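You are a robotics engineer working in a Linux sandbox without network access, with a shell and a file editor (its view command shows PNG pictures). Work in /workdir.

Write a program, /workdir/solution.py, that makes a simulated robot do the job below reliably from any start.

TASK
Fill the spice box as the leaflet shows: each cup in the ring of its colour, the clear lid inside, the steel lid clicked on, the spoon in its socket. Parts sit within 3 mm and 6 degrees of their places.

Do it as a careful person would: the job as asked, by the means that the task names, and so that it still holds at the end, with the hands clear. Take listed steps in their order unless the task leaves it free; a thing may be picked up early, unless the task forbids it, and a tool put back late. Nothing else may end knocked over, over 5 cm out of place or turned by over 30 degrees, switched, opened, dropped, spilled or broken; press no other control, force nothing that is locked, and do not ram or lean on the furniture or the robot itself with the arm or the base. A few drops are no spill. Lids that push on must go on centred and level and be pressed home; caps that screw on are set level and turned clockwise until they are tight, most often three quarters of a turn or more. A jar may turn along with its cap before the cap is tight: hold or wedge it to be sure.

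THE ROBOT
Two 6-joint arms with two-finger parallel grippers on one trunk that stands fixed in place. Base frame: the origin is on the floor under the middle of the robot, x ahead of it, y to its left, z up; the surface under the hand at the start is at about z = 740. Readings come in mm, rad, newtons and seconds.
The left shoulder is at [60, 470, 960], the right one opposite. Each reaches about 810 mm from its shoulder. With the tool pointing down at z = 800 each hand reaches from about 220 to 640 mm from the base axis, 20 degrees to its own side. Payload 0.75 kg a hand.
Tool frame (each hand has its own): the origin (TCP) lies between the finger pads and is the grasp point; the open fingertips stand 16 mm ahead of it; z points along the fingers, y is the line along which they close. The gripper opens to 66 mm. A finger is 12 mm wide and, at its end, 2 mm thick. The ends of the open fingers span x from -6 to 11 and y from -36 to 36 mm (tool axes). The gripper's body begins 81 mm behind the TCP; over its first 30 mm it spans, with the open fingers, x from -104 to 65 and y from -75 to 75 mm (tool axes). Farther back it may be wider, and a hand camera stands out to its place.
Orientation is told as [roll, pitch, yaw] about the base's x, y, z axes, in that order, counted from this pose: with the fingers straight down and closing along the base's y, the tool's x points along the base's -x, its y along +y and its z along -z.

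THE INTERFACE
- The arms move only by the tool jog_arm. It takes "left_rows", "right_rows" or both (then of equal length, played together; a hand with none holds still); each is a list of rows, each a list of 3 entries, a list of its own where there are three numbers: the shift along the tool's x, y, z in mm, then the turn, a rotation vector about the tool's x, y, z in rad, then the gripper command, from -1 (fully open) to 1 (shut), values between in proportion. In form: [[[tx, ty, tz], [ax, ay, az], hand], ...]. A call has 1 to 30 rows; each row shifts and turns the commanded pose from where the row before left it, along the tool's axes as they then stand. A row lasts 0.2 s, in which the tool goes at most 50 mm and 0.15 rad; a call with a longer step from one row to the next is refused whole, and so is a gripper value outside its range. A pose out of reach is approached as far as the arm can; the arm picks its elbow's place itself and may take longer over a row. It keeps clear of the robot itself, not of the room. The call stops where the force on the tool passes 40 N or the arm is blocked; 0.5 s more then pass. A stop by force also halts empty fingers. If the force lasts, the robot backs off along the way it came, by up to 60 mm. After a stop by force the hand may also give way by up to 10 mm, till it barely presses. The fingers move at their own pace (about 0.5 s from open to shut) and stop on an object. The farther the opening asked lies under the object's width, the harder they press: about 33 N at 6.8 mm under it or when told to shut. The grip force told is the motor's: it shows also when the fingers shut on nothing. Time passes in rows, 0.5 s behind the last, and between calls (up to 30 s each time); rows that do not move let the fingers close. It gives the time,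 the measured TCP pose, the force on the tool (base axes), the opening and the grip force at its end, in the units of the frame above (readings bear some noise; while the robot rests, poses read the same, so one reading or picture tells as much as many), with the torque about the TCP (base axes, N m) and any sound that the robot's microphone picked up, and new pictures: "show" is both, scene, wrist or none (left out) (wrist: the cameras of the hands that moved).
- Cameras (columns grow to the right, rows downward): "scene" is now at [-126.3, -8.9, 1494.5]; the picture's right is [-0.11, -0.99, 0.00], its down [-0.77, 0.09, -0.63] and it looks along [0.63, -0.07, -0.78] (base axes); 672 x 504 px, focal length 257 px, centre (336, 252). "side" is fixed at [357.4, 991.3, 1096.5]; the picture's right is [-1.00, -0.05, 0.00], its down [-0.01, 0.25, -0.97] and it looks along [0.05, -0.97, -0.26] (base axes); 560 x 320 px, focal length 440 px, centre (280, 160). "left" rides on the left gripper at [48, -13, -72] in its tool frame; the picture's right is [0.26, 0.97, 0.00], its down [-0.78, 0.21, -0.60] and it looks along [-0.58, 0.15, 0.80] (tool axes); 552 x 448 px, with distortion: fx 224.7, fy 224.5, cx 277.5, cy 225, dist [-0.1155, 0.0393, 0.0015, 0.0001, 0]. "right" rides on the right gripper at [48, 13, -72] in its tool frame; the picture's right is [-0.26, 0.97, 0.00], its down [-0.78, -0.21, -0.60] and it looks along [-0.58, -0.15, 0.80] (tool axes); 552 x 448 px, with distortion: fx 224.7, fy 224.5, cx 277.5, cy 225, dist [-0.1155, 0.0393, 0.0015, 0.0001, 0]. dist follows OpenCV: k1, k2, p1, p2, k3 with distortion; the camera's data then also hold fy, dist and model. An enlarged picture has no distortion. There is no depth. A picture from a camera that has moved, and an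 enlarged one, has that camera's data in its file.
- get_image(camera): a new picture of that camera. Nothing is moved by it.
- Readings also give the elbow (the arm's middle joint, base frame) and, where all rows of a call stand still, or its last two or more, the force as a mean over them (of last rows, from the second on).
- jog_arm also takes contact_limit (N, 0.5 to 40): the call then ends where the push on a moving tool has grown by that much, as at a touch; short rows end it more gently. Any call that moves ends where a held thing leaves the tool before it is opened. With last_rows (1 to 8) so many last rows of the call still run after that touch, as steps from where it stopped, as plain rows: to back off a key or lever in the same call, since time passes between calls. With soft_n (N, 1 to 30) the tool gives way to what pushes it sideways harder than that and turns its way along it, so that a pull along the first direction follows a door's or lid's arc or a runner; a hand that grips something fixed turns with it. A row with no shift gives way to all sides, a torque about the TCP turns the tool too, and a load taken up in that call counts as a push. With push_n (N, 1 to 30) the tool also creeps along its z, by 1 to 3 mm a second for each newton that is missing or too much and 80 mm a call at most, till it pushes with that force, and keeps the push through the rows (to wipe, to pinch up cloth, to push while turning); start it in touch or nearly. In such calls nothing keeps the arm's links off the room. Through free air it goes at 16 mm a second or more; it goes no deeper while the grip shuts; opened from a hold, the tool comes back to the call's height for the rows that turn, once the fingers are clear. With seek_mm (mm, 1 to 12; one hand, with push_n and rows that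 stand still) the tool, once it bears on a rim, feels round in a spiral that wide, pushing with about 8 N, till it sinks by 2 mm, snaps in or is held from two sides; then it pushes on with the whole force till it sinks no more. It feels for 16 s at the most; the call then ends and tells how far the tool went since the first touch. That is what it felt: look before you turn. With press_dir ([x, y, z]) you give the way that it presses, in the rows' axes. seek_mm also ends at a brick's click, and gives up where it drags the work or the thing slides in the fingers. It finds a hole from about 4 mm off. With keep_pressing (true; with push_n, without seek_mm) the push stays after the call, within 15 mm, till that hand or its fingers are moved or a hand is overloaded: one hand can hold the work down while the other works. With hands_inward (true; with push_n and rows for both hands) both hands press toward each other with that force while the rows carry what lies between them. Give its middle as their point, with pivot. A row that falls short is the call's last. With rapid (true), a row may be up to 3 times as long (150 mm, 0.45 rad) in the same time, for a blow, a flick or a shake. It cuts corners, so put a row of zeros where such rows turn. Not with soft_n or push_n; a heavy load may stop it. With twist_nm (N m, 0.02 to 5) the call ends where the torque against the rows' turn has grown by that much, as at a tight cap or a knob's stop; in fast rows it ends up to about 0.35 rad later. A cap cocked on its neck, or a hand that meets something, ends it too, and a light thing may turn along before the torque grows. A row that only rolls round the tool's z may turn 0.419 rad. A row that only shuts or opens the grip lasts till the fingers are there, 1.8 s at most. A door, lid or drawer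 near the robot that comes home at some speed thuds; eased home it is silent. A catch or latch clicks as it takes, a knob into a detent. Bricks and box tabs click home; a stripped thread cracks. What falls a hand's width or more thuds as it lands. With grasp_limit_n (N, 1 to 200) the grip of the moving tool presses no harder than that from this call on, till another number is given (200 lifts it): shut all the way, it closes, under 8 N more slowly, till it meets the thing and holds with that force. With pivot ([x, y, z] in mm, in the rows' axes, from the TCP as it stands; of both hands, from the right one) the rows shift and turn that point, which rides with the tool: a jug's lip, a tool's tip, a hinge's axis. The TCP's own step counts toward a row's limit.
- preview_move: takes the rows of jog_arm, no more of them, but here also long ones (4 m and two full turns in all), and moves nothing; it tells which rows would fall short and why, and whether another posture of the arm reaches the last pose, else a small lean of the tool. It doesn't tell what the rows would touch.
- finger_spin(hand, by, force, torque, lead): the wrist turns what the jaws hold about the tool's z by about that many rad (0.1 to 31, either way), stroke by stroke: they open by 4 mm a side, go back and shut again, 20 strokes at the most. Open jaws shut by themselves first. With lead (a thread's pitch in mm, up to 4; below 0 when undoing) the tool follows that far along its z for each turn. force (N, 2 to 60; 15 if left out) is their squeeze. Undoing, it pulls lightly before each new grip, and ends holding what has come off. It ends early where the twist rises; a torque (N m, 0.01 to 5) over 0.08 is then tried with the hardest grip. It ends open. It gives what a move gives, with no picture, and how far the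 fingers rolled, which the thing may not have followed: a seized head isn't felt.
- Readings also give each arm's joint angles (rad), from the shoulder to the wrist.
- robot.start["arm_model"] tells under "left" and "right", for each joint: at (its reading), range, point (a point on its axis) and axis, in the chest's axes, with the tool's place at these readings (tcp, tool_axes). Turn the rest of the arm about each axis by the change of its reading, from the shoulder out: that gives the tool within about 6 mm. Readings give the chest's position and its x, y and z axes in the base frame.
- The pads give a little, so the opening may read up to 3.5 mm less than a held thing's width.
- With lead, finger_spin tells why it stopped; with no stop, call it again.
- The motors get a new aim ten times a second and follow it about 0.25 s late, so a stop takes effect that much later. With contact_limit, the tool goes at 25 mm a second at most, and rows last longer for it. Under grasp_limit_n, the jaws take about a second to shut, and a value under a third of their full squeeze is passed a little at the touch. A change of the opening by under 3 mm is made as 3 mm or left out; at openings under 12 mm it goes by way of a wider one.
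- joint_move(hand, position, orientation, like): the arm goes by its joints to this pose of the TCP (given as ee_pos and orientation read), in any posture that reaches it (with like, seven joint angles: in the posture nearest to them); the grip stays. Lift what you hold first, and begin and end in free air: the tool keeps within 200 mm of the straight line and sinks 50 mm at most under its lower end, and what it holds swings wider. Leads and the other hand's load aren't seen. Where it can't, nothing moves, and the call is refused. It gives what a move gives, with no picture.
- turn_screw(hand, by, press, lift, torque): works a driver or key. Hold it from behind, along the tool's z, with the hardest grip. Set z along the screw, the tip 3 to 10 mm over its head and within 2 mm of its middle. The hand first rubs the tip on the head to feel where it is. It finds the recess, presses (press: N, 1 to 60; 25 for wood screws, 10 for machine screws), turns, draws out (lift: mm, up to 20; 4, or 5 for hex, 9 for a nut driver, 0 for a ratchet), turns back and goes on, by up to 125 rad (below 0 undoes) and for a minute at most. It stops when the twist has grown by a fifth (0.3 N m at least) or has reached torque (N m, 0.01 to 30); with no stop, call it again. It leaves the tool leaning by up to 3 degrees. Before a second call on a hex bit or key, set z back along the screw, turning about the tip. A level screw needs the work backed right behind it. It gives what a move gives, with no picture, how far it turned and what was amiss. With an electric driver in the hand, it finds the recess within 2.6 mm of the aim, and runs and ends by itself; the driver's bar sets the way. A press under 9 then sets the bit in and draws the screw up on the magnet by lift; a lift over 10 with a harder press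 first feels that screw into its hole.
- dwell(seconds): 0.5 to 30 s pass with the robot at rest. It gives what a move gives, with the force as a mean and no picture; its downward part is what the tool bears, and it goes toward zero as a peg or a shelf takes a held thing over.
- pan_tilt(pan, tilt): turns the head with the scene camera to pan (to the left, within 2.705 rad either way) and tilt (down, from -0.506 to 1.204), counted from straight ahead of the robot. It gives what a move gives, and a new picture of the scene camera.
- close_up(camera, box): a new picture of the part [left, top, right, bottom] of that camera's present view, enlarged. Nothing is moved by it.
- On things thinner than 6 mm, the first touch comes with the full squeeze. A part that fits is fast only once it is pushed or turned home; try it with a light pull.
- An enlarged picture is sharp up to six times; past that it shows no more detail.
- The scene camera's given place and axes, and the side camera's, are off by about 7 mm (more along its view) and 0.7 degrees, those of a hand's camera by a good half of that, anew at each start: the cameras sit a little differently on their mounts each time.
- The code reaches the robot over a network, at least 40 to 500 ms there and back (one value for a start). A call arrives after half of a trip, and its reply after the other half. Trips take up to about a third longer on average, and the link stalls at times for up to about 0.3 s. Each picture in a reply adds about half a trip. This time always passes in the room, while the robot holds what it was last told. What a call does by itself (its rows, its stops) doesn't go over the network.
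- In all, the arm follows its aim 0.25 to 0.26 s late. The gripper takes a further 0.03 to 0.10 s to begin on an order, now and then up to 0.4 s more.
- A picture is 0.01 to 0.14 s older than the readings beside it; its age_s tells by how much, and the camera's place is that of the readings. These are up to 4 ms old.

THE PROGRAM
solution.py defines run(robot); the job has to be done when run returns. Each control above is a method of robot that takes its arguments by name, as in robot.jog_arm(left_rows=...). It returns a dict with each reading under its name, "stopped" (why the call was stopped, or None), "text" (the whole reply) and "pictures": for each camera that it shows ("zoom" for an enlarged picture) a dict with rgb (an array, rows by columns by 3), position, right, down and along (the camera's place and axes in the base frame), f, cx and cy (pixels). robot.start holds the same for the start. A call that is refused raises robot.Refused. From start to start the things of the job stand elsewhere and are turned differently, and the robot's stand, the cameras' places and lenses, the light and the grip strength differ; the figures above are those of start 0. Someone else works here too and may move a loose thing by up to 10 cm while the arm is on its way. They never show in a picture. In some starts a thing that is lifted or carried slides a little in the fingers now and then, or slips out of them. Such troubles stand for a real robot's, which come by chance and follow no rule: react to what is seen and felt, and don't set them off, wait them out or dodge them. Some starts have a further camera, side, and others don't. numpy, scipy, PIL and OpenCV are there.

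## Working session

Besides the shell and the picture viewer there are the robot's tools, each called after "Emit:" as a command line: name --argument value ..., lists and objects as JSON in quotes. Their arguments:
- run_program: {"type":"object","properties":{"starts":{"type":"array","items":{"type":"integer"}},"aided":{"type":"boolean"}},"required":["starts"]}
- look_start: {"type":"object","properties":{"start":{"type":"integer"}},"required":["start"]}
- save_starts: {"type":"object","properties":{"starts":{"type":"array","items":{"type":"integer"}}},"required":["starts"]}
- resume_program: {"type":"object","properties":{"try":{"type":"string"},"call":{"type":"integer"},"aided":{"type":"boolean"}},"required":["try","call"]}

Start 0 reads:
t: 0.0
left_ee_pos: [276.1, 86.1, 1060.0]
left_orientation: [0.019, 0.01, -0.003]
left_ft_force: [-0.8, -0.3, 0.4]
left_wrist_torque: [0.0, -0.04, 0.0]
left_width: 66.0
left_gripper_force: 0.1
left_joint angles: [1.058, 0.304, 0.0, 1.162, 0.0, 1.698, 1.054]
left_elbow: [131.9, 341.9, 1228.0]
right_ee_pos: [374.8, -182.5, 983.9]
right_orientation: [-0.014, 0.016, 0.005]
right_ft_force: [0.7, -0.2, 0.7]
right_wrist_torque: [-0.01, -0.01, -0.04]
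right_width: 66.0
right_gripper_force: 0.1
right_joint angles: [0.74, 0.262, 0.0, 1.48, 0.0, 1.422, 0.735]
right_elbow: [160.0, -378.9, 1233.9]
chest position: [-0.1, 0.0, 960.0]
chest axes: [[1.0, 0.0, 0.0], [0.0, 1.0, 0.0], [0.0, 0.0, 1.0]]
head pan, tilt: [-0.11, 0.89]
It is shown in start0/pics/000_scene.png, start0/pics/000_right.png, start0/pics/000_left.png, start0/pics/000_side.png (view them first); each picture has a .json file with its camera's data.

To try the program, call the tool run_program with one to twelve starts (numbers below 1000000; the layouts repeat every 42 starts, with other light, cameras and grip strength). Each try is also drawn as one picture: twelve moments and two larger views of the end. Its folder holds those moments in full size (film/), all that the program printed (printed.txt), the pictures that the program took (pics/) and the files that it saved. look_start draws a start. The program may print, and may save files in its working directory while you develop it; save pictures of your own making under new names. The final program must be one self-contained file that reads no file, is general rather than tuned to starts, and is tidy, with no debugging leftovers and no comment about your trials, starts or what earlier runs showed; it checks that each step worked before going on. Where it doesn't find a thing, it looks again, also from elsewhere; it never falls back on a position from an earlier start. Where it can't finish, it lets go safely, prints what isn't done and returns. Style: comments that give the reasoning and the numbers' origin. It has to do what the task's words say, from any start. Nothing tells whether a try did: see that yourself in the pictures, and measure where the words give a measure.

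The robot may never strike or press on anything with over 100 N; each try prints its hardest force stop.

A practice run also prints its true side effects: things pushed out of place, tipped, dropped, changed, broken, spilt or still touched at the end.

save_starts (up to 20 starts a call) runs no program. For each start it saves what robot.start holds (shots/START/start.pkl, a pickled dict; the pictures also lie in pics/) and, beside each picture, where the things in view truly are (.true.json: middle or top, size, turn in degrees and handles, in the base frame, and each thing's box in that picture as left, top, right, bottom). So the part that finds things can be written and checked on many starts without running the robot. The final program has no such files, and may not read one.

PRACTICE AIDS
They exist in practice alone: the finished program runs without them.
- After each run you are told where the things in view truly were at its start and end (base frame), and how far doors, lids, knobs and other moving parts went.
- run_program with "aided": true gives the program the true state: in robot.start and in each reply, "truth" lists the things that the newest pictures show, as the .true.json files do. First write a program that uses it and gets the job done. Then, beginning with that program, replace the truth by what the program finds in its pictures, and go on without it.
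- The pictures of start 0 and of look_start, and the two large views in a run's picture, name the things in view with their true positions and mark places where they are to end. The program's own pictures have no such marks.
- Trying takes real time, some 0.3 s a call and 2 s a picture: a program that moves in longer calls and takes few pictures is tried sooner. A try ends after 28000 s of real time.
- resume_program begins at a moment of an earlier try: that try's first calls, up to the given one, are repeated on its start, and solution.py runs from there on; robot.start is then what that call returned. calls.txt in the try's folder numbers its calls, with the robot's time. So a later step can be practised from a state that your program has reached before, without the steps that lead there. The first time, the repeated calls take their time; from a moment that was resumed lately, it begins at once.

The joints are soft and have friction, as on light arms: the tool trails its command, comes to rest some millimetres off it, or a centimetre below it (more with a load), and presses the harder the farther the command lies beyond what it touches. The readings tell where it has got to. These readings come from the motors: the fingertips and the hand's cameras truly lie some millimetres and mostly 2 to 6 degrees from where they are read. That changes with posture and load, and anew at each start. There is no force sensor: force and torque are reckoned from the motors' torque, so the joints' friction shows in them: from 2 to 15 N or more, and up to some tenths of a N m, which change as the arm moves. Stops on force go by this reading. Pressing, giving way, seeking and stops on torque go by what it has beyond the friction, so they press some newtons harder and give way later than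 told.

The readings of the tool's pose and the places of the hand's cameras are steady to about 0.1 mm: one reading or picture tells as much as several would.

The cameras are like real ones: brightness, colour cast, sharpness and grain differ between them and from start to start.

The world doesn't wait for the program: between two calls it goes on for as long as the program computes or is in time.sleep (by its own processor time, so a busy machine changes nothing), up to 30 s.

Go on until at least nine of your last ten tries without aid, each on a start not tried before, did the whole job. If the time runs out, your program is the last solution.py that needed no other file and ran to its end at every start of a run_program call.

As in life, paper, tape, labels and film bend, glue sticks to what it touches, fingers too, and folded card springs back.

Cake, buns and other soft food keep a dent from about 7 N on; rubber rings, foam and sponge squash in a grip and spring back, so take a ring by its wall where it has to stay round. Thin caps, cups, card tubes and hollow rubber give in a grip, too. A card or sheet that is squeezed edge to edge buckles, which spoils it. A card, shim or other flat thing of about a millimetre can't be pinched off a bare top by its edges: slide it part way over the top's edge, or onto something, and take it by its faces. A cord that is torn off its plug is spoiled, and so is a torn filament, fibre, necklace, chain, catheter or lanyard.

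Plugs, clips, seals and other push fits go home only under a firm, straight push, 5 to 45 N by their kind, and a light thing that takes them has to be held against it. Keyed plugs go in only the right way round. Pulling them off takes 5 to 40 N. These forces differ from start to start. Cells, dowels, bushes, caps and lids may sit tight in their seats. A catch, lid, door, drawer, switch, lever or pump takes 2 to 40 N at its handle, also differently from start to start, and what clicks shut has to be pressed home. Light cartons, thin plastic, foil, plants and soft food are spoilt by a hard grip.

```bash
cd /workdir; ls -laR . | head -50; cat start0/pics/*.json; nproc; free -g; python3 -c "import cv2, numpy, scipy; print(cv2.__version__, numpy.__version__, scipy.__version__)"
```

```text
.:
total 16
drwxr-xr-x  4 agent agent 4096 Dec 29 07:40 .
drwxr-xr-x 22 root  root  4096 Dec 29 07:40 ..
drwxr-xr-x  2 agent agent 4096 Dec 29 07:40 pics
drwxr-xr-x  3 agent agent 4096 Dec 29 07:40 start0

./pics:
total 8
drwxr-xr-x 2 agent agent 4096 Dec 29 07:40 .
drwxr-xr-x 4 agent agent 4096 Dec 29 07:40 ..

./start0:
total 12
drwxr-xr-x 3 agent agent 4096 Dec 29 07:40 .
drwxr-xr-x 4 agent agent 4096 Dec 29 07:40 ..
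drwxr-xr-x 2 agent agent 4096 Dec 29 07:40 pics

./start0/pics:
total 1400
drwxr-xr-x 2 agent agent   4096 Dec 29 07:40 .
drwxr-xr-x 3 agent agent   4096 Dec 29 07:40 ..
-rw-r--r-- 1 agent agent    273 Jan  1  1970 000_left.json
-rw-r--r-- 1 agent agent 340089 Jan  1  1970 000_left.png
-rw-r--r-- 1 agent agent    277 Jan  1  1970 000_right.json
-rw-r--r-- 1 agent agent 340344 Jan  1  1970 000_right.png
-rw-r--r-- 1 agent agent    197 Jan  1  1970 000_scene.json
-rw-r--r-- 1 agent agent 469164 Jan  1  1970 000_scene.png
-rw-r--r-- 1 agent agent    196 Jan  1  1970 000_side.json
-rw-r--r-- 1 agent agent 248070 Jan  1  1970 000_side.png
{"position": [228.5, 71.2, 1132.9], "right": [-0.2519, 0.9675, 0.0219], "down": [0.7832, 0.1905, 0.5918], "along": [0.5685, 0.1663, -0.8057], "f": 224.7, "cx": 277.5, "cy": 225.0, "fy": 224.5, "dist": [-0.1155, 0.0393, 0.0015, 0.0001, 0], "model": "radial", "age_s": 0.034}{"position": [327.6, -169.3, 1057.9], "right": [0.2519, 0.9676, -0.0189], "down": [0.7866, -0.1934, 0.5864], "along": [0.5638, -0.1625, -0.8098], "f": 224.7, "cx": 277.5, "cy": 225.0, "fy": 224.5, "dist": [-0.1155, 0.0393, 0.0015, 0.0001, 0], "model": "radial", "age_s": 0.036}{"position": [-126.3, -8.9, 1494.5], "right": [-0.1103, -0.9939, 0.0], "down": [-0.7725, 0.0857, -0.6292], "along": [0.6254, -0.0694, -0.7772], "f": 257.3, "cx": 336.0, "cy": 252.0, "age_s": 0.047}{"position": [357.4, 991.3, 1096.5], "right": [-0.9986, -0.0524, 0.0], "down": [-0.0134, 0.2548, -0.9669], "along": [0.0507, -0.9656, -0.2551], "f": 439.6, "cx": 280.0, "cy": 160.0, "age_s": 0.04}2
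               total        used        free      shared  buff/cache   available
Mem:               3           0           3           0           0           3
Swap:              0           0           0
4.12.0 2.3.5 1.16.1
```

View /workdir/start0/pics/000_scene.png

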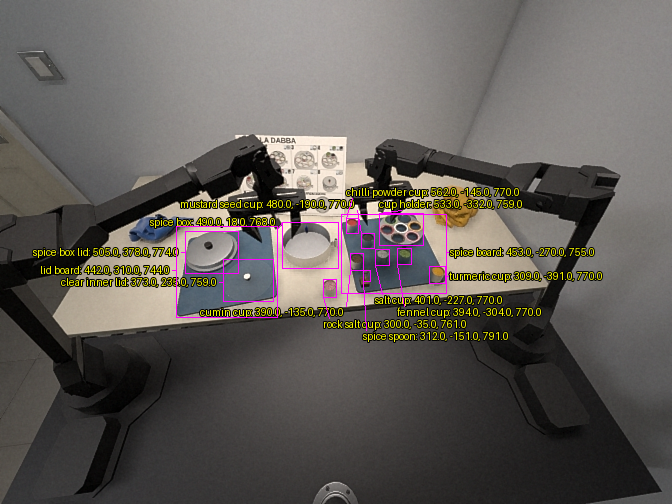

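View /workdir/start0/pics/000_right.png

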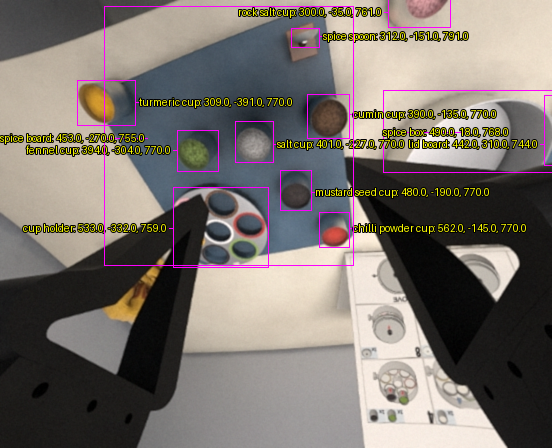

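View /workdir/start0/pics/000_left.png

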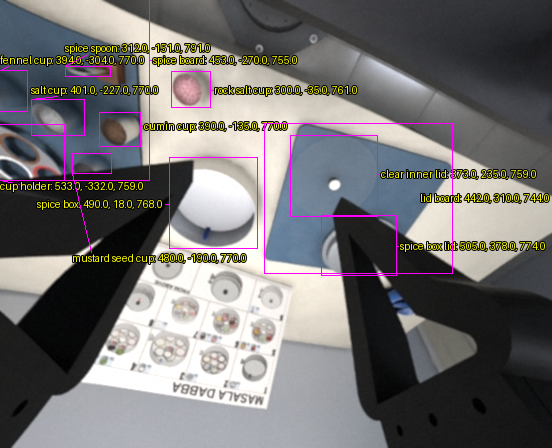

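View /workdir/start0/pics/000_side.png

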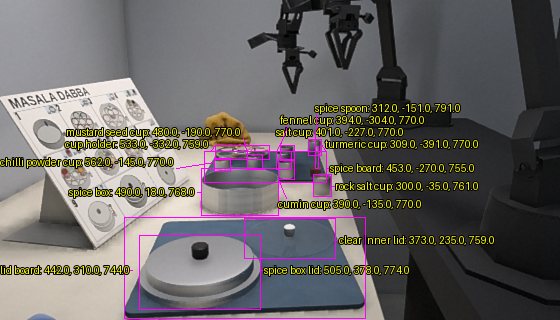

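Emit:
save_starts --starts '[0,1,2,3,4,5,6,7,8,9,10,11,12,13,14,15,16,17,18,19]'

```text
shots/0: start.pkl, pics/000_scene.true.json, pics/000_right.true.json, pics/000_left.true.json, pics/000_side.true.json
shots/1: start.pkl, pics/000_scene.true.json, pics/000_right.true.json, pics/000_left.true.json, pics/000_side.true.json
shots/2: start.pkl, pics/000_scene.true.json, pics/000_right.true.json, pics/000_left.true.json, pics/000_side.true.json
shots/3: start.pkl, pics/000_scene.true.json, pics/000_right.true.json, pics/000_left.true.json, pics/000_side.true.json
shots/4: start.pkl, pics/000_scene.true.json, pics/000_right.true.json, pics/000_left.true.json, pics/000_side.true.json
shots/5: start.pkl, pics/000_scene.true.json, pics/000_right.true.json, pics/000_left.true.json, pics/000_side.true.json
shots/6: start.pkl, pics/000_scene.true.json, pics/000_right.true.json, pics/000_left.true.json, pics/000_side.true.json
shots/7: start.pkl, pics/000_scene.true.json, pics/000_right.true.json, pics/000_left.true.json, pics/000_side.true.json
shots/8: start.pkl, pics/000_scene.true.json, pics/000_right.true.json, pics/000_left.true.json, pics/000_side.true.json
shots/9: start.pkl, pics/000_scene.true.json, pics/000_right.true.json, pics/000_left.true.json, pics/000_side.true.json
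shots/10: start.pkl, pics/000_scene.true.json, pics/000_right.true.json, pics/000_left.true.json, pics/000_side.true.json
shots/11: start.pkl, pics/000_scene.true.json, pics/000_right.true.json, pics/000_left.true.json, pics/000_side.true.json
shots/12: start.pkl, pics/000_scene.true.json, pics/000_right.true.json, pics/000_left.true.json, pics/000_side.true.json
shots/13: start.pkl, pics/000_scene.true.json, pics/000_right.true.json, pics/000_left.true.json, pics/000_side.true.json
shots/14: start.pkl, pics/000_scene.true.json, pics/000_right.true.json, pics/000_left.true.json, pics/000_side.true.json
shots/15: start.pkl, pics/000_scene.true.json, pics/000_right.true.json, pics/000_left.true.json, pics/000_side.true.json
shots/16: start.pkl, pics/000_scene.true.json, pics/000_right.true.json, pics/000_left.true.json, pics/000_side.true.json
shots/17: start.pkl, pics/000_scene.true.json, pics/000_right.true.json, pics/000_left.true.json, pics/000_side.true.json
shots/18: start.pkl, pics/000_scene.true.json, pics/000_right.true.json, pics/000_left.true.json, pics/000_side.true.json
shots/19: start.pkl, pics/000_scene.true.json, pics/000_right.true.json, pics/000_left.true.json, pics/000_side.true.json
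```

```bash
cd /workdir; cat > solution.py <<'E'
import numpy as np, pickle
def run(robot):
    s=robot.start
    print({k:v for k,v in s.items() if k not in('pictures',)})
    # move arms aside
    r=robot.joint_move(hand='left',position=[300,330,1000],orientation=[0,0,0])
    print(r['text'])
    r=robot.joint_move(hand='right',position=[300,-400,1000],orientation=[0,0,0])
    print(r['text'])
    r=robot.get_image(camera='scene')
    print({k:v for k,v in r.items() if k not in('pictures',)})
    for box in ([225,125,360,226],[232,130,300,181],[285,130,353,181],[232,170,300,221],[285,170,353,221],[270,205,350,275],[340,200,452,295],[170,215,290,320]):
        r=robot.close_up(camera='scene',box=box)
        print(r['text'], {k:(v.shape if k=='rgb' else v) for k,v in r['pictures']['zoom'].items()})
E
```

```text
(no output)
```

Emit:
run_program --starts '[0]' --aided true

```text
start 0: the program ran to its end; ended at 5 s after 11 calls; force stops 0; side effects: none; picture: runs/002_start0/film.png
truly, at the start (base frame, mm): spice box middle [490.0, 18.0, 768.0], turned -90.0 degrees; cup holder middle [533.0, -332.0, 759.0], turned -87.0 degrees; salt cup middle [401.0, -227.0, 770.0], turned -87.0 degrees; turmeric cup middle [309.0, -391.0, 770.0], turned -176.0 degrees; mustard seed cup middle [480.0, -190.0, 770.0], turned 95.0 degrees; fennel cup middle [394.0, -304.0, 770.0], turned -87.0 degrees; chilli powder cup middle [562.0, -145.0, 770.0], turned -87.0 degrees; cumin cup middle [390.0, -135.0, 770.0], turned -38.0 degrees; rock salt cup middle [300.0, -35.0, 761.0], turned -112.0 degrees; clear inner lid middle [373.0, 235.0, 759.0], turned -83.0 degrees; spice spoon middle [312.0, -151.0, 791.0], turned -87.0 degrees; spice box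 lid middle [505.0, 378.0, 774.0], turned -83.0 degrees; spice board middle [453.0, -270.0, 755.0], turned -87.0 degrees; lid board middle [442.0, 310.0, 744.0], turned -83.0 degrees
truly, at the end (base frame, mm): spice box middle [490.0, 18.0, 768.0], turned -90.0 degrees; cup holder middle [533.0, -332.0, 759.0], turned -87.0 degrees; salt cup middle [401.0, -227.0, 770.0], turned -87.0 degrees; turmeric cup middle [309.0, -391.0, 770.0], turned -176.0 degrees; mustard seed cup middle [480.0, -190.0, 770.0], turned 95.0 degrees; fennel cup middle [394.0, -304.0, 770.0], turned -87.0 degrees; chilli powder cup middle [562.0, -145.0, 770.0], turned -87.0 degrees; cumin cup middle [390.0, -135.0, 770.0], turned -38.0 degrees; rock salt cup middle [300.0, -35.0, 761.0], turned -112.0 degrees; clear inner lid middle [373.0, 235.0, 759.0], turned -83.0 degrees; spice spoon middle [312.0, -151.0, 791.0], turned -87.0 degrees; spice box lid middle [505.0, 378.0, 774.0], turned -83.0 degrees; lid board middle [442.0, 310.0, 744.0], turned -83.0 degrees; spice board middle [453.0, -270.0, 755.0], turned -87.0 degrees; yellow t-shirt middle [633.0, -591.0, 772.0], its own corners (two of the hem, then the upper outer ends) [[554.0, -595.0, 741.0], [626.0, -587.0, 741.0], [682.0, -689.0, 741.0], [578.0, -514.0, 741.0]], the middle of its top edge [717.0, -614.0, 745.0], 21% lying open
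.0, -514.0, 741.0]], 'lies_open': 0.21, 'neck': [717.0, -614.0, 745.0]}]}
4.98 times; it has an f, cx and cy of its own {'position': array([-126.3,   -8.9, 1494.5]), 'right': array([-0.1103, -0.9939,  0.    ]), 'down': array([-0.7725,  0.0857, -0.6292]), 'along': array([ 0.6254, -0.0694, -0.7772]), 'f': 1280.7, 'cx': 552.5, 'cy': 632.8, 'age_s': 0.036, 'rgb': (504, 672, 3)}
9.88 times; it has an f, cx and cy of its own {'position': array([-126.3,   -8.9, 1494.5]), 'right': array([-0.1103, -0.9939,  0.    ]), 'down': array([-0.7725,  0.0857, -0.6292]), 'along': array([ 0.6254, -0.0694, -0.7772]), 'f': 2542.6, 'cx': 1027.8, 'cy': 1205.6, 'age_s': 0.02, 'rgb': (504, 672, 3)}
9.88 times; it has an f, cx and cy of its own {'position': array([-126.3,   -8.9, 1494.5]), 'right': array([-0.1103, -0.9939,  0.    ]), 'down': array([-0.7725,  0.0857, -0.6292]), 'along': array([ 0.6254, -0.0694, -0.7772]), 'f': 2542.6, 'cx': 504.0, 'cy': 1205.6, 'age_s': 0.047, 'rgb': (504, 672, 3)}
9.88 times; it has an f, cx and cy of its own {'position': array([-126.3,   -8.9, 1494.5]), 'right': array([-0.1103, -0.9939,  0.    ]), 'down': array([-0.7725,  0.0857, -0.6292]), 'along': array([ 0.6254, -0.0694, -0.7772]), 'f': 2542.6, 'cx': 1027.8, 'cy': 810.4, 'age_s': 0.028, 'rgb': (504, 672, 3)}
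9.88 times; it has an f, cx and cy of its own {'position': array([-126.3,   -8.9, 1494.5]), 'right': array([-0.1103, -0.9939,  0.    ]), 'down': array([-0.7725,  0.0857, -0.6292]), 'along': array([ 0.6254, -0.0694, -0.7772]), 'f': 2542.6, 'cx': 504.0, 'cy': 810.4, 'age_s': 0.022, 'rgb': (504, 672, 3)}
7.20 times; it has an f, cx and cy of its own {'position': array([-126.3,   -8.9, 1494.5]), 'right': array([-0.1103, -0.9939,  0.    ]), 'down': array([-0.7725,  0.0857, -0.6292]), 'along': array([ 0.6254, -0.0694, -0.7772]), 'f': 1852.5, 'cx': 523.2, 'cy': 338.4, 'age_s': 0.026, 'rgb': (504, 672, 3)}
5.31 times; it has an f, cx and cy of its own {'position': array([-126.3,   -8.9, 1494.5]), 'right': array([-0.1103, -0.9939,  0.    ]), 'down': array([-0.7725,  0.0857, -0.6292]), 'along': array([ 0.6254, -0.0694, -0.7772]), 'f': 1365.0, 'cx': 17.7, 'cy': 275.9, 'age_s': 0.031, 'rgb': (504, 672, 3)}
4.80 times; it has an f, cx and cy of its own {'position': array([-126.3,   -8.9, 1494.5]), 'right': array([-0.1103, -0.9939,  0.    ]), 'down': array([-0.7725,  0.0857, -0.6292]), 'along': array([ 0.6254, -0.0694, -0.7772]), 'f': 1235.0, 'cx': 844.8, 'cy': 177.6, 'age_s': 0.045, 'rgb': (504, 672, 3)}
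```

```bash
cd /workdir; ls -R runs | head -60; cat runs/002_start0/printed.txt | cut -c1-3000 | head -30; cat shots/0/pics/000_scene.true.json; cat runs/002_start0/calls.txt
```

```text
runs:
002_start0

runs/002_start0:
calls.txt
film
film.png
pics
printed.txt
solution.py

runs/002_start0/film:
00_0s.png
01_0s.png
02_0s.png
03_3s.png
04_3s.png
05_3s.png
06_3s.png
07_3s.png
08_3s.png
09_5s.png
10_5s.png
11_5s.png

runs/002_start0/pics:
000_left.json
000_left.png
000_right.json
000_right.png
000_scene.json
000_scene.png
000_side.json
000_side.png
003_scene.json
003_scene.png
004_zoom.json
004_zoom.png
005_zoom.json
005_zoom.png
006_zoom.json
006_zoom.png
007_zoom.json
007_zoom.png
008_zoom.json
008_zoom.png
009_zoom.json
009_zoom.png
010_zoom.json
010_zoom.png
011_zoom.json
011_zoom.png
{'stopped': None, 'text': 't: 0.0\nleft_ee_pos: [276.1, 86.1, 1060.0]\nleft_orientation: [0.019, 0.01, -0.003]\nleft_ft_force: [-0.8, -0.3, 0.4]\nleft_wrist_torque: [0.0, -0.04, 0.0]\nleft_width: 66.0\nleft_gripper_force: 0.1\nleft_joint angles: [1.058, 0.304, 0.0, 1.162, 0.0, 1.698, 1.054]\nleft_elbow: [131.9, 341.9, 1228.0]\nright_ee_pos: [374.8, -182.5, 983.9]\nright_orientation: [-0.014, 0.016, 0.005]\nright_ft_force: [0.7, -0.2, 0.7]\nright_wrist_torque: [-0.01, -0.01, -0.04]\nright_width: 66.0\nright_gripper_force: 0.1\nright_joint angles: [0.74, 0.262, 0.0, 1.48, 0.0, 1.422, 0.735]\nright_elbow: [160.0, -378.9, 1233.9]\nchest position: [-0.1, 0.0, 960.0]\nchest axes: [[1.0, 0.0, 0.0], [0.0, 1.0, 0.0], [0.0, 0.0, 1.0]]\nhead pan, tilt: [-0.11, 0.89]', 't': 0.0, 'left_ee_pos': [276.1, 86.1, 1060.0], 'left_orientation': [0.019, 0.01, -0.003], 'left_ft_force': [-0.8, -0.3, 0.4], 'left_wrist_torque': [0.0, -0.04, 0.0], 'left_width': 66.0, 'left_gripper_force': 0.1, 'left_joint angles':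 [1.058, 0.304, 0.0, 1.162, 0.0, 1.698, 1.054], 'left_elbow': [131.9, 341.9, 1228.0], 'right_ee_pos': [374.8, -182.5, 983.9], 'right_orientation': [-0.014, 0.016, 0.005], 'right_ft_force': [0.7, -0.2, 0.7], 'right_wrist_torque': [-0.01, -0.01, -0.04], 'right_width': 66.0, 'right_gripper_force': 0.1, 'right_joint angles': [0.74, 0.262, 0.0, 1.48, 0.0, 1.422, 0.735], 'right_elbow': [160.0, -378.9, 1233.9], 'chest position': [-0.1, 0.0, 960.0], 'chest axes': [[1.0, 0.0, 0.0], [0.0, 1.0, 0.0], [0.0, 0.0, 1.0]], 'head pan, tilt': [-0.11, 0.89], 'truth': [{'name': 'spice box', 'centre': [490.0, 18.0, 768.0], 'size': [200.0, 174.0, 56.0], 'yaw': -90.0, 'tilt': 0, 'foot_top_z': [740.0, 796.0]}, {'name': 'cup holder', 'centre': [533.0, -332.0, 759.0], 'size': [166.0, 165.0, 20.0], 'yaw': -87.0, 'tilt': 0, 'foot_top_z': [749.0, 769.0]}, {'name': 'salt cup', 'centre': [401.0, -227.0, 770.0], 'size': [42.0, 42.0, 43.0], 'yaw': -87.0, 'tilt': 0, 'foot_top_z': [749.0, 792.0]}, {'name': 'turmeric cup', 'centre': [309.0, -391.0, 770.0], 'size': [42.0, 42.0, 43.0], 'yaw': -176.0, 'tilt': 0, 'foot_top_z': [749.0, 792.0]}, {'name': 'mustard seed cup', 'centre': [480.0, -190.0, 770.0], 'size': [42.0, 42.0, 43.0], 'yaw': 95.0, 'tilt': 0, 'foot_top_z': [749.0, 792.0]}, {'name': 'fennel cup', 'centre': [394.0, -304.0, 770.0], 'size': [42.0, 42.0, 43.0], 'yaw': -87.0, 'tilt': 0, 'foot_top_z': [749.0, 792.0]}, {'name': 'chilli powder cup', 'centre': [562.0, -145.0, 770.0], 'size': [42.0, 42.0, 43.0], 'yaw': -87.0, 'tilt': 0, 'foot_top_z': [749.0, 792.0]}, {'name': 'cumin cup', 'centre': [390.0, -135.0, 770.0], 'size': [42.0, 42.0, 43.0], 'yaw': -38.0, 'tilt': 0, 'foot_top_z': [749.0, 792.0]}, {'name': 'rock salt cup', 'centre': [300.0, -35.0, 761.0], 'size': [42.0, 42.0, 43.0], 'yaw': -112.0, 'tilt':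 0, 'foot_top_z': [740.0, 783.0]}, {'name': 'clear inner lid', 'centre': [373.0, 235.0, 759.0], 'size': [166.0, 166.0, 21.0], 'yaw': -83.0, 'tilt': 0, 'foot_top_z': [749.0, 770.0]}, {'name': '
t: 1.8
left_ee_pos: [299.4, 328.9, 995.1]
left_orientation: [0.01, 0.016, -0.002]
left_ft_force: [5.1, -3.2, 1.5]
left_wrist_torque: [0.07, 0.02, 0.06]
left_width: 66.0
left_gripper_force: 0.1
left_joint angles: [0.534, -0.229, 0.0, 2.039, 0.0, 1.351, 0.531]
left_elbow: [52.0, 474.8, 1266.1]
right_ee_pos: [374.8, -182.4, 983.9]
right_orientation: [-0.016, 0.016, 0.005]
right_ft_force: [0.7, -0.4, 0.2]
right_wrist_torque: [0.0, 0.05, 0.03]
right_width: 66.0
right_gripper_force: 0.0
right_joint angles: [0.74, 0.262, 0.0, 1.48, 0.0, 1.422, 0.735]
right_elbow: [160.0, -378.9, 1233.9]
chest position: [-0.1, 0.0, 960.0]
chest axes: [[1.0, 0.0, 0.0], [0.0, 1.0, 0.0], [0.0, 0.0, 1.0]]
head pan, tilt: [-0.11, 0.89]
t: 3.4
left_ee_pos: [299.3, 329.3, 994.9]
left_orientation: [0.01, 0.016, -0.004]
left_ft_force: [4.1, -3.6, 1.2]
left_wrist_torque: [0.05, 0.08, 0.04]
left_width: 66.0
left_gripper_force: 0.0
left_joint angles: [0.532, -0.229, 0.0, 2.039, 0.0, 1.351, 0.529]
left_elbow: [51.0, 475.0, 1265.9]
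{"time_s": 0.0, "things": [{"name": "spice box", "centre": [490.0, 18.0, 768.0], "size": [200.0, 174.0, 56.0], "yaw": -90.0, "tilt": 0, "foot_top_z": [740.0, 796.0], "box": [282, 222, 338, 268]}, {"name": "cup holder", "centre": [533.0, -332.0, 759.0], "size": [166.0, 165.0, 20.0], "yaw": -87.0, "tilt": 0, "foot_top_z": [749.0, 769.0], "box": [379, 213, 423, 245]}, {"name": "salt cup", "centre": [401.0, -227.0, 770.0], "size": [42.0, 42.0, 43.0], "yaw": -87.0, "tilt": 0, "foot_top_z": [749.0, 792.0], "box": [375, 249, 389, 265]}, {"name": "turmeric cup", "centre": [309.0, -391.0, 770.0], "size": [42.0, 42.0, 43.0], "yaw": -176.0, "tilt": 0, "foot_top_z": [749.0, 792.0], "box": [429, 266, 445, 283]}, {"name": "mustard seed cup", "centre": [480.0, -190.0, 770.0], "size": [42.0, 42.0, 43.0], "yaw": 95.0, "tilt": 0, "foot_top_z": [749.0, 792.0], "box": [361, 233, 374, 248]}, {"name": "fennel cup", "centre": [394.0, -304.0, 770.0], "size": [42.0, 42.0, 43.0], "yaw": -87.0, "tilt": 0, "foot_top_z": [749.0, 792.0], "box": [397, 248, 411, 264]}, {"name": "chilli powder cup", "centre": [562.0, -145.0, 770.0], "size": [42.0, 42.0, 43.0], "yaw": -87.0, "tilt": 0, "foot_top_z": [749.0, 792.0], "box": [346, 218, 358, 233]}, {"name": "cumin cup", "centre": [390.0, -135.0, 770.0], "size": [42.0, 42.0, 43.0], "yaw": -38.0, "tilt": 0, "foot_top_z": [749.0, 792.0], "box": [350, 253, 363, 270]}, {"name": "rock salt cup", "centre": [300.0, -35.0, 761.0], "size": [42.0, 42.0, 43.0], "yaw": -112.0, "tilt": 0, "foot_top_z": [740.0, 783.0], "box": [323, 279, 336, 297]}, {"name": "clear inner lid", "centre": [373.0, 235.0, 759.0], "size": [166.0, 166.0, 21.0], "yaw": -83.0, "tilt": 0, "foot_top_z": [749.0, 770.0], "box": [223, 259, 273, 301]}, {"name": "spice spoon", "centre": [312.0, -151.0, 791.0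], "size": [24.0, 6.0, 83.0], "yaw": -87.0, "tilt": 0, "foot_top_z": [749.0, 832.0], "box": [363, 270, 370, 281]}, {"name": "spice box lid", "centre": [505.0, 378.0, 774.0], "size": [182.0, 182.0, 50.0], "yaw": -83.0, "tilt": 0, "foot_top_z": [749.0, 798.0], "box": [185, 231, 238, 273]}, {"name": "spice board", "centre": [453.0, -270.0, 755.0], "size": [310.0, 330.0, 31.0], "yaw": -87.0, "tilt": 0, "foot_top_z": [740.0, 771.0], "box": [341, 214, 446, 293]}, {"name": "lid board", "centre": [442.0, 310.0, 744.0], "size": [310.0, 330.0, 9.0], "yaw": -83.0, "tilt": 0, "foot_top_z": [740.0, 749.0], "box": [176, 226, 277, 317]}]}1 1.8 s joint_move
2 3.4 s joint_move
3 3.5 s get_image
4 3.7 s close_up
5 3.8 s close_up
6 4.0 s close_up
7 4.2 s close_up
8 4.3 s close_up
9 4.5 s close_up
10 4.7 s close_up
11 4.8 s close_up
```

View /workdir/runs/002_start0/pics/004_zoom.png

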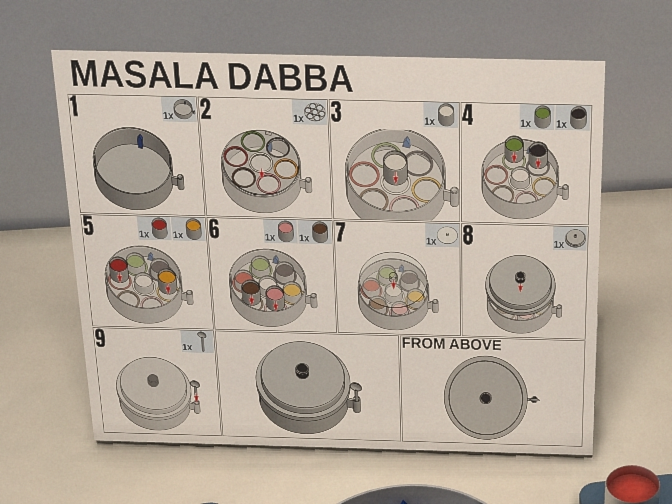

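View /workdir/runs/002_start0/pics/009_zoom.png

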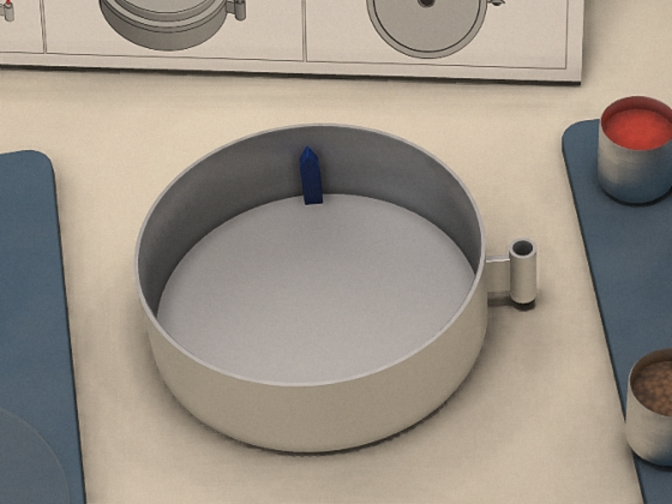

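View /workdir/runs/002_start0/pics/010_zoom.png

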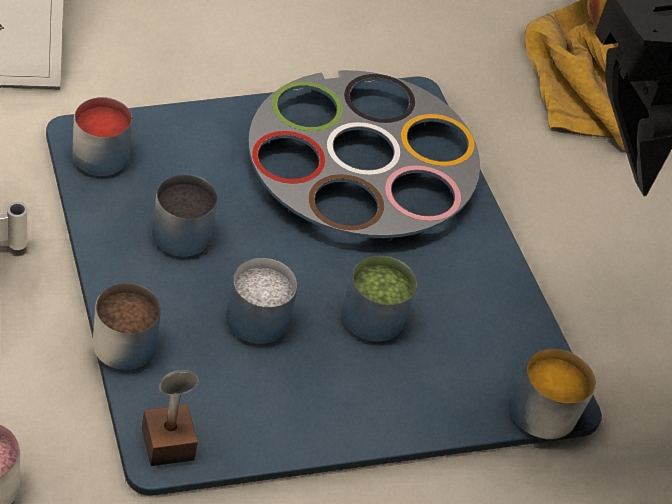

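View /workdir/runs/002_start0/pics/011_zoom.png

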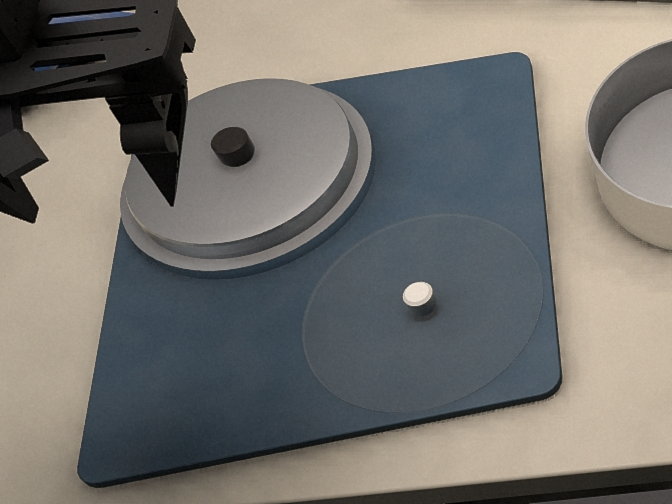

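View /workdir/runs/002_start0/film.png

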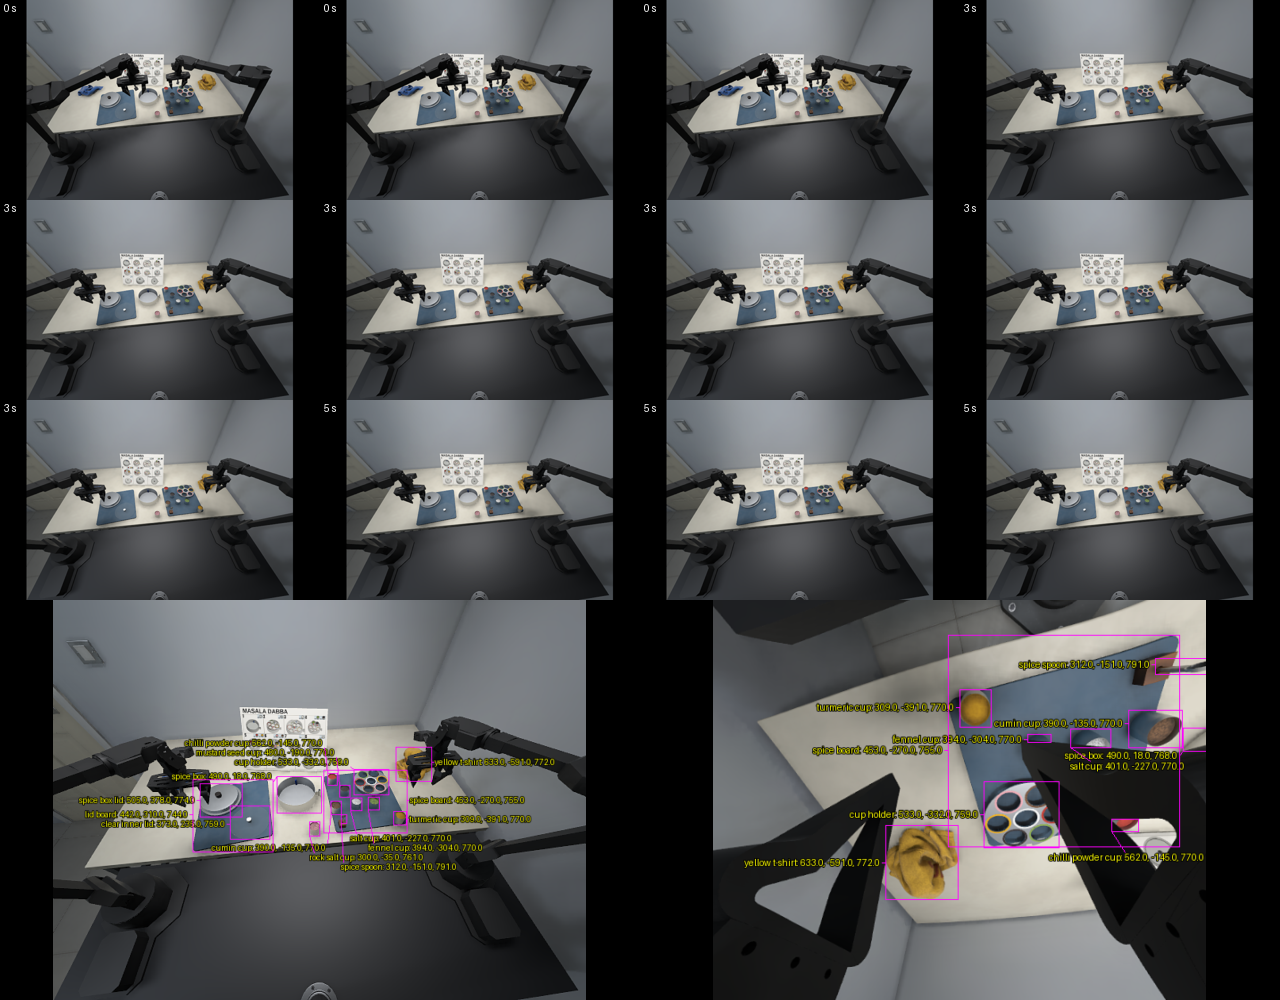

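```bash
cd /workdir; python3 - <<'E'
from PIL import Image
ims=[Image.open(f'runs/002_start0/pics/00{i}_zoom.png') for i in (5,6,7,8)]
o=Image.new('RGB',(1344,1008))
for i,im in enumerate(ims): o.paste(im,((i%2)*672,(i//2)*504))
o.save('pics/leaf.png')
import pickle
o=Image.new('RGB',(4*420,5*260))
for s in range(20):
    d=pickle.load(open(f'shots/{s}/start.pkl','rb'))
    im=Image.fromarray(d['pictures']['scene']['rgb']).crop((126,100,546,360))
    o.paste(im,((s%4)*420,(s//4)*260))
    print(s,list(d['pictures']),d['pictures']['scene']['position'],d['pictures']['scene']['f'],d['head pan, tilt'],d['chest position'],d['left_ee_pos'],d['right_ee_pos'])
o.save('pics/all.png')
print(d.keys()); print(d['arm_model'])
print({k:v for k,v in d['pictures']['left'].items() if k!='rgb'})
E
```

```text
0 ['scene', 'right', 'left', 'side'] [-126.3   -8.9 1494.5] 257.3 [-0.11, 0.89] [-0.1, 0.0, 960.0] [276.1, 86.1, 1060.0] [374.8, -182.5, 983.9]
1 ['scene', 'right', 'left', 'side'] [-135.5  -14.1 1484.6] 287.3 [-0.194, 1.018] [0.2, -0.1, 959.9] [343.3, 82.0, 989.4] [362.8, -206.3, 993.6]
2 ['scene', 'right', 'left', 'side'] [-120.2   -4.1 1502.9] 282.1 [-0.047, 0.789] [-0.2, -0.0, 960.0] [348.2, 56.3, 994.3] [366.0, -200.3, 992.5]
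3 ['scene', 'right', 'left', 'side'] [-134.4   -5.  1484.6] 301.9 [-0.07, 1.018] [-0.1, 0.0, 960.2] [287.6, 28.8, 1036.8] [418.3, -340.6, 1060.8]
4 ['scene', 'right', 'left', 'side'] [-134.     4.3 1485. ] 337.3 [0.059, 1.012] [0.0, 0.1, 960.0] [363.1, 206.7, 983.2] [337.4, -101.2, 1024.3]
5 ['scene', 'right', 'left', 'side'] [-122.6   -4.9 1499.2] 289.6 [-0.058, 0.833] [-0.0, -0.1, 960.1] [262.6, 123.2, 1074.6] [326.6, -132.8, 993.4]
6 ['scene', 'right', 'left', 'side'] [-131.7    8.8 1487.8] 309.4 [0.117, 0.974] [-0.0, 0.0, 960.0] [342.3, 87.3, 1034.2] [418.6, -245.2, 979.8]
7 ['scene', 'right', 'left', 'side'] [-121.    -2.1 1501.5] 261.3 [-0.024, 0.806] [0.2, 0.1, 959.9] [322.8, 144.1, 1014.0] [369.0, -194.6, 997.5]
8 ['scene', 'right', 'left', 'side'] [-127.1    4.7 1492.9] 333.8 [0.058, 0.909] [0.1, -0.1, 959.9] [328.6, 131.2, 1028.7] [381.6, -166.8, 979.7]
9 ['scene', 'right', 'left', 'side'] [-1.2520e+02 -1.1000e+00  1.4953e+03] 257.7 [-0.012, 0.88] [0.1, -0.1, 960.1] [345.6, 68.9, 982.4] [355.5, -219.9, 1053.5]
10 ['scene', 'right', 'left', 'side'] [-128.4    7.1 1491.1] 299.3 [0.091, 0.929] [0.0, -0.1, 960.1] [344.9, 75.0, 1021.1] [356.0, -217.7, 1006.2]
11 ['scene', 'right', 'left', 'side'] [-122.3   10.1 1500.3] 285.4 [0.119, 0.819] [0.1, -0.0, 960.0] [329.3, 129.1, 1033.6] [356.3, -217.7, 982.2]
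12 ['scene', 'right', 'left', 'side'] [-116.4    3.4 1509.8] 282.7 [0.037, 0.712] [-0.2, 0.0, 960.0] [345.2, 70.8, 1004.4] [373.2, -186.3, 1005.7]
13 ['scene', 'right', 'left', 'side'] [-119.3  -13.  1506. ] 303.0 [-0.147, 0.754] [-0.0, -0.1, 960.1] [349.9, 41.3, 953.8] [429.9, -353.5, 1057.8]
14 ['scene', 'right', 'left', 'side'] [-136.8   -3.7 1482.1] 337.7 [-0.052, 1.052] [0.1, -0.1, 959.9] [331.9, 120.3, 1011.7] [320.7, -148.1, 1051.2]
15 ['scene', 'right', 'left', 'side'] [-1.3090e+02  1.2000e+00  1.4881e+03] 292.5 [0.016, 0.97] [-0.1, -0.1, 959.9] [339.4, 99.0, 978.7] [305.8, -178.4, 1065.1]
16 ['scene', 'right', 'left', 'side'] [-132.5    7.  1486.7] 337.7 [0.094, 0.99] [0.1, -0.1, 960.1] [341.9, 87.0, 1007.4] [349.5, -229.0, 1016.4]
17 ['scene', 'right', 'left', 'side'] [-1.173e+02 -8.000e-01  1.508e+03] 277.4 [-0.01, 0.733] [0.1, -0.1, 959.9] [383.6, 164.7, 956.1] [425.3, -230.0, 979.8]
18 ['scene', 'right', 'left', 'side'] [-127.8    5.6 1492.1] 256.7 [0.072, 0.92] [0.1, 0.1, 959.9] [343.4, 80.6, 985.9] [261.4, -123.2, 1072.9]
19 ['scene', 'right', 'left', 'side'] [-134.6   -3.6 1484.3] 272.2 [-0.051, 1.023] [-0.1, 0.0, 960.0] [351.4, -8.2, 953.2] [455.5, -341.1, 1017.9]
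dict_keys(['stopped', 'text', 't', 'left_ee_pos', 'left_orientation', 'left_ft_force', 'left_wrist_torque', 'left_width', 'left_gripper_force', 'left_joint angles', 'left_elbow', 'right_ee_pos', 'right_orientation', 'right_ft_force', 'right_wrist_torque', 'right_width', 'right_gripper_force', 'right_joint angles', 'right_elbow', 'chest position', 'chest axes', 'head pan, tilt', 'pictures', 'arm_model'])
{'left': {'at': [1.02311, 0.87755, 0.0, 0.53686, 0.00122, 1.75231, 1.01456], 'range': [[-3.05433, 3.05433], [-1.81514, 1.22173], [0.0, 0.0], [0.03491, 3.10669], [-3.05433, 3.05433], [-1.8326, 2.19911], [-3.05433, 3.05433]], 'point': [[60.0, 470.0, -48.1], [60.0, 470.0, 0.0], [60.0, 470.0, 0.0], [200.0, 240.5, 145.9], [302.8, 71.9, 177.1], [354.3, -12.5, 192.7], [352.8, -10.3, 87.9]], 'axis': [[0.0, 0.0, -1.0], [0.8537, 0.5207, 0.0], [0.0, 0.0, 0.0], [0.8537, 0.5207, 0.0], [-0.5144, 0.8433, -0.1558], [0.8538, 0.5206, -0.0012], [0.014, -0.0208, 0.9997]], 'slides': [False, False, False, False, False, False, False], 'tcp': [351.5, -8.3, -7.0], 'tool_axes': [[-0.9999, 0.0079, 0.0134], [0.0082, 0.9998, 0.0207], [-0.0133, 0.0208, -0.9997]]}, 'right': {'at': [0.31486, 0.21188, 0.0, 1.43763, -0.00052, 1.51477, 0.31259], 'range': [[-3.05433, 3.05433], [-1.81514, 1.22173], [0.0, 0.0], [0.03491, 3.10669], [-3.05433, 3.05433], [-1.8326, 2.19911], [-3.05433, 3.05433]], 'point': [[60.0, -470.0, -48.0], [60.0, -470.0, 0.0], [60.0, -470.0, 0.0], [175.4, -432.4, 280.8], [364.9, -370.7, 265.0], [459.7, -339.8, 257.2], [457.5, -340.6, 152.5]], 'axis': [[0.0, 0.0, 1.0], [-0.3096, 0.9509, 0.0], [0.0, 0.0, 0.0], [-0.3096, 0.9509, 0.0], [0.9479, 0.3087, -0.0786], [-0.3097, 0.9508, -0.0005], [-0.0214, -0.0075, -0.9997]], 'slides': [False, False, False, False, False, False, False], 'tcp': [455.5,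 -341.3, 57.5], 'tool_axes': [[-0.9998, -0.0014, 0.0206], [-0.0015, 1.0, -0.0075], [-0.0206, -0.0075, -0.9998]]}}
{'position': array([ 303.4,  -23. , 1026. ]), 'right': array([-0.2477,  0.9686,  0.0239]), 'down': array([0.7851, 0.1861, 0.5907]), 'along': array([ 0.5677,  0.1651, -0.8066]), 'f': 224.7, 'cx': 277.5, 'cy': 225.0, 'fy': 224.5, 'dist': array([-1.155e-01,  3.930e-02,  1.500e-03,  1.000e-04,  0.000e+00]), 'model': 'radial', 'age_s': 0.032}
```

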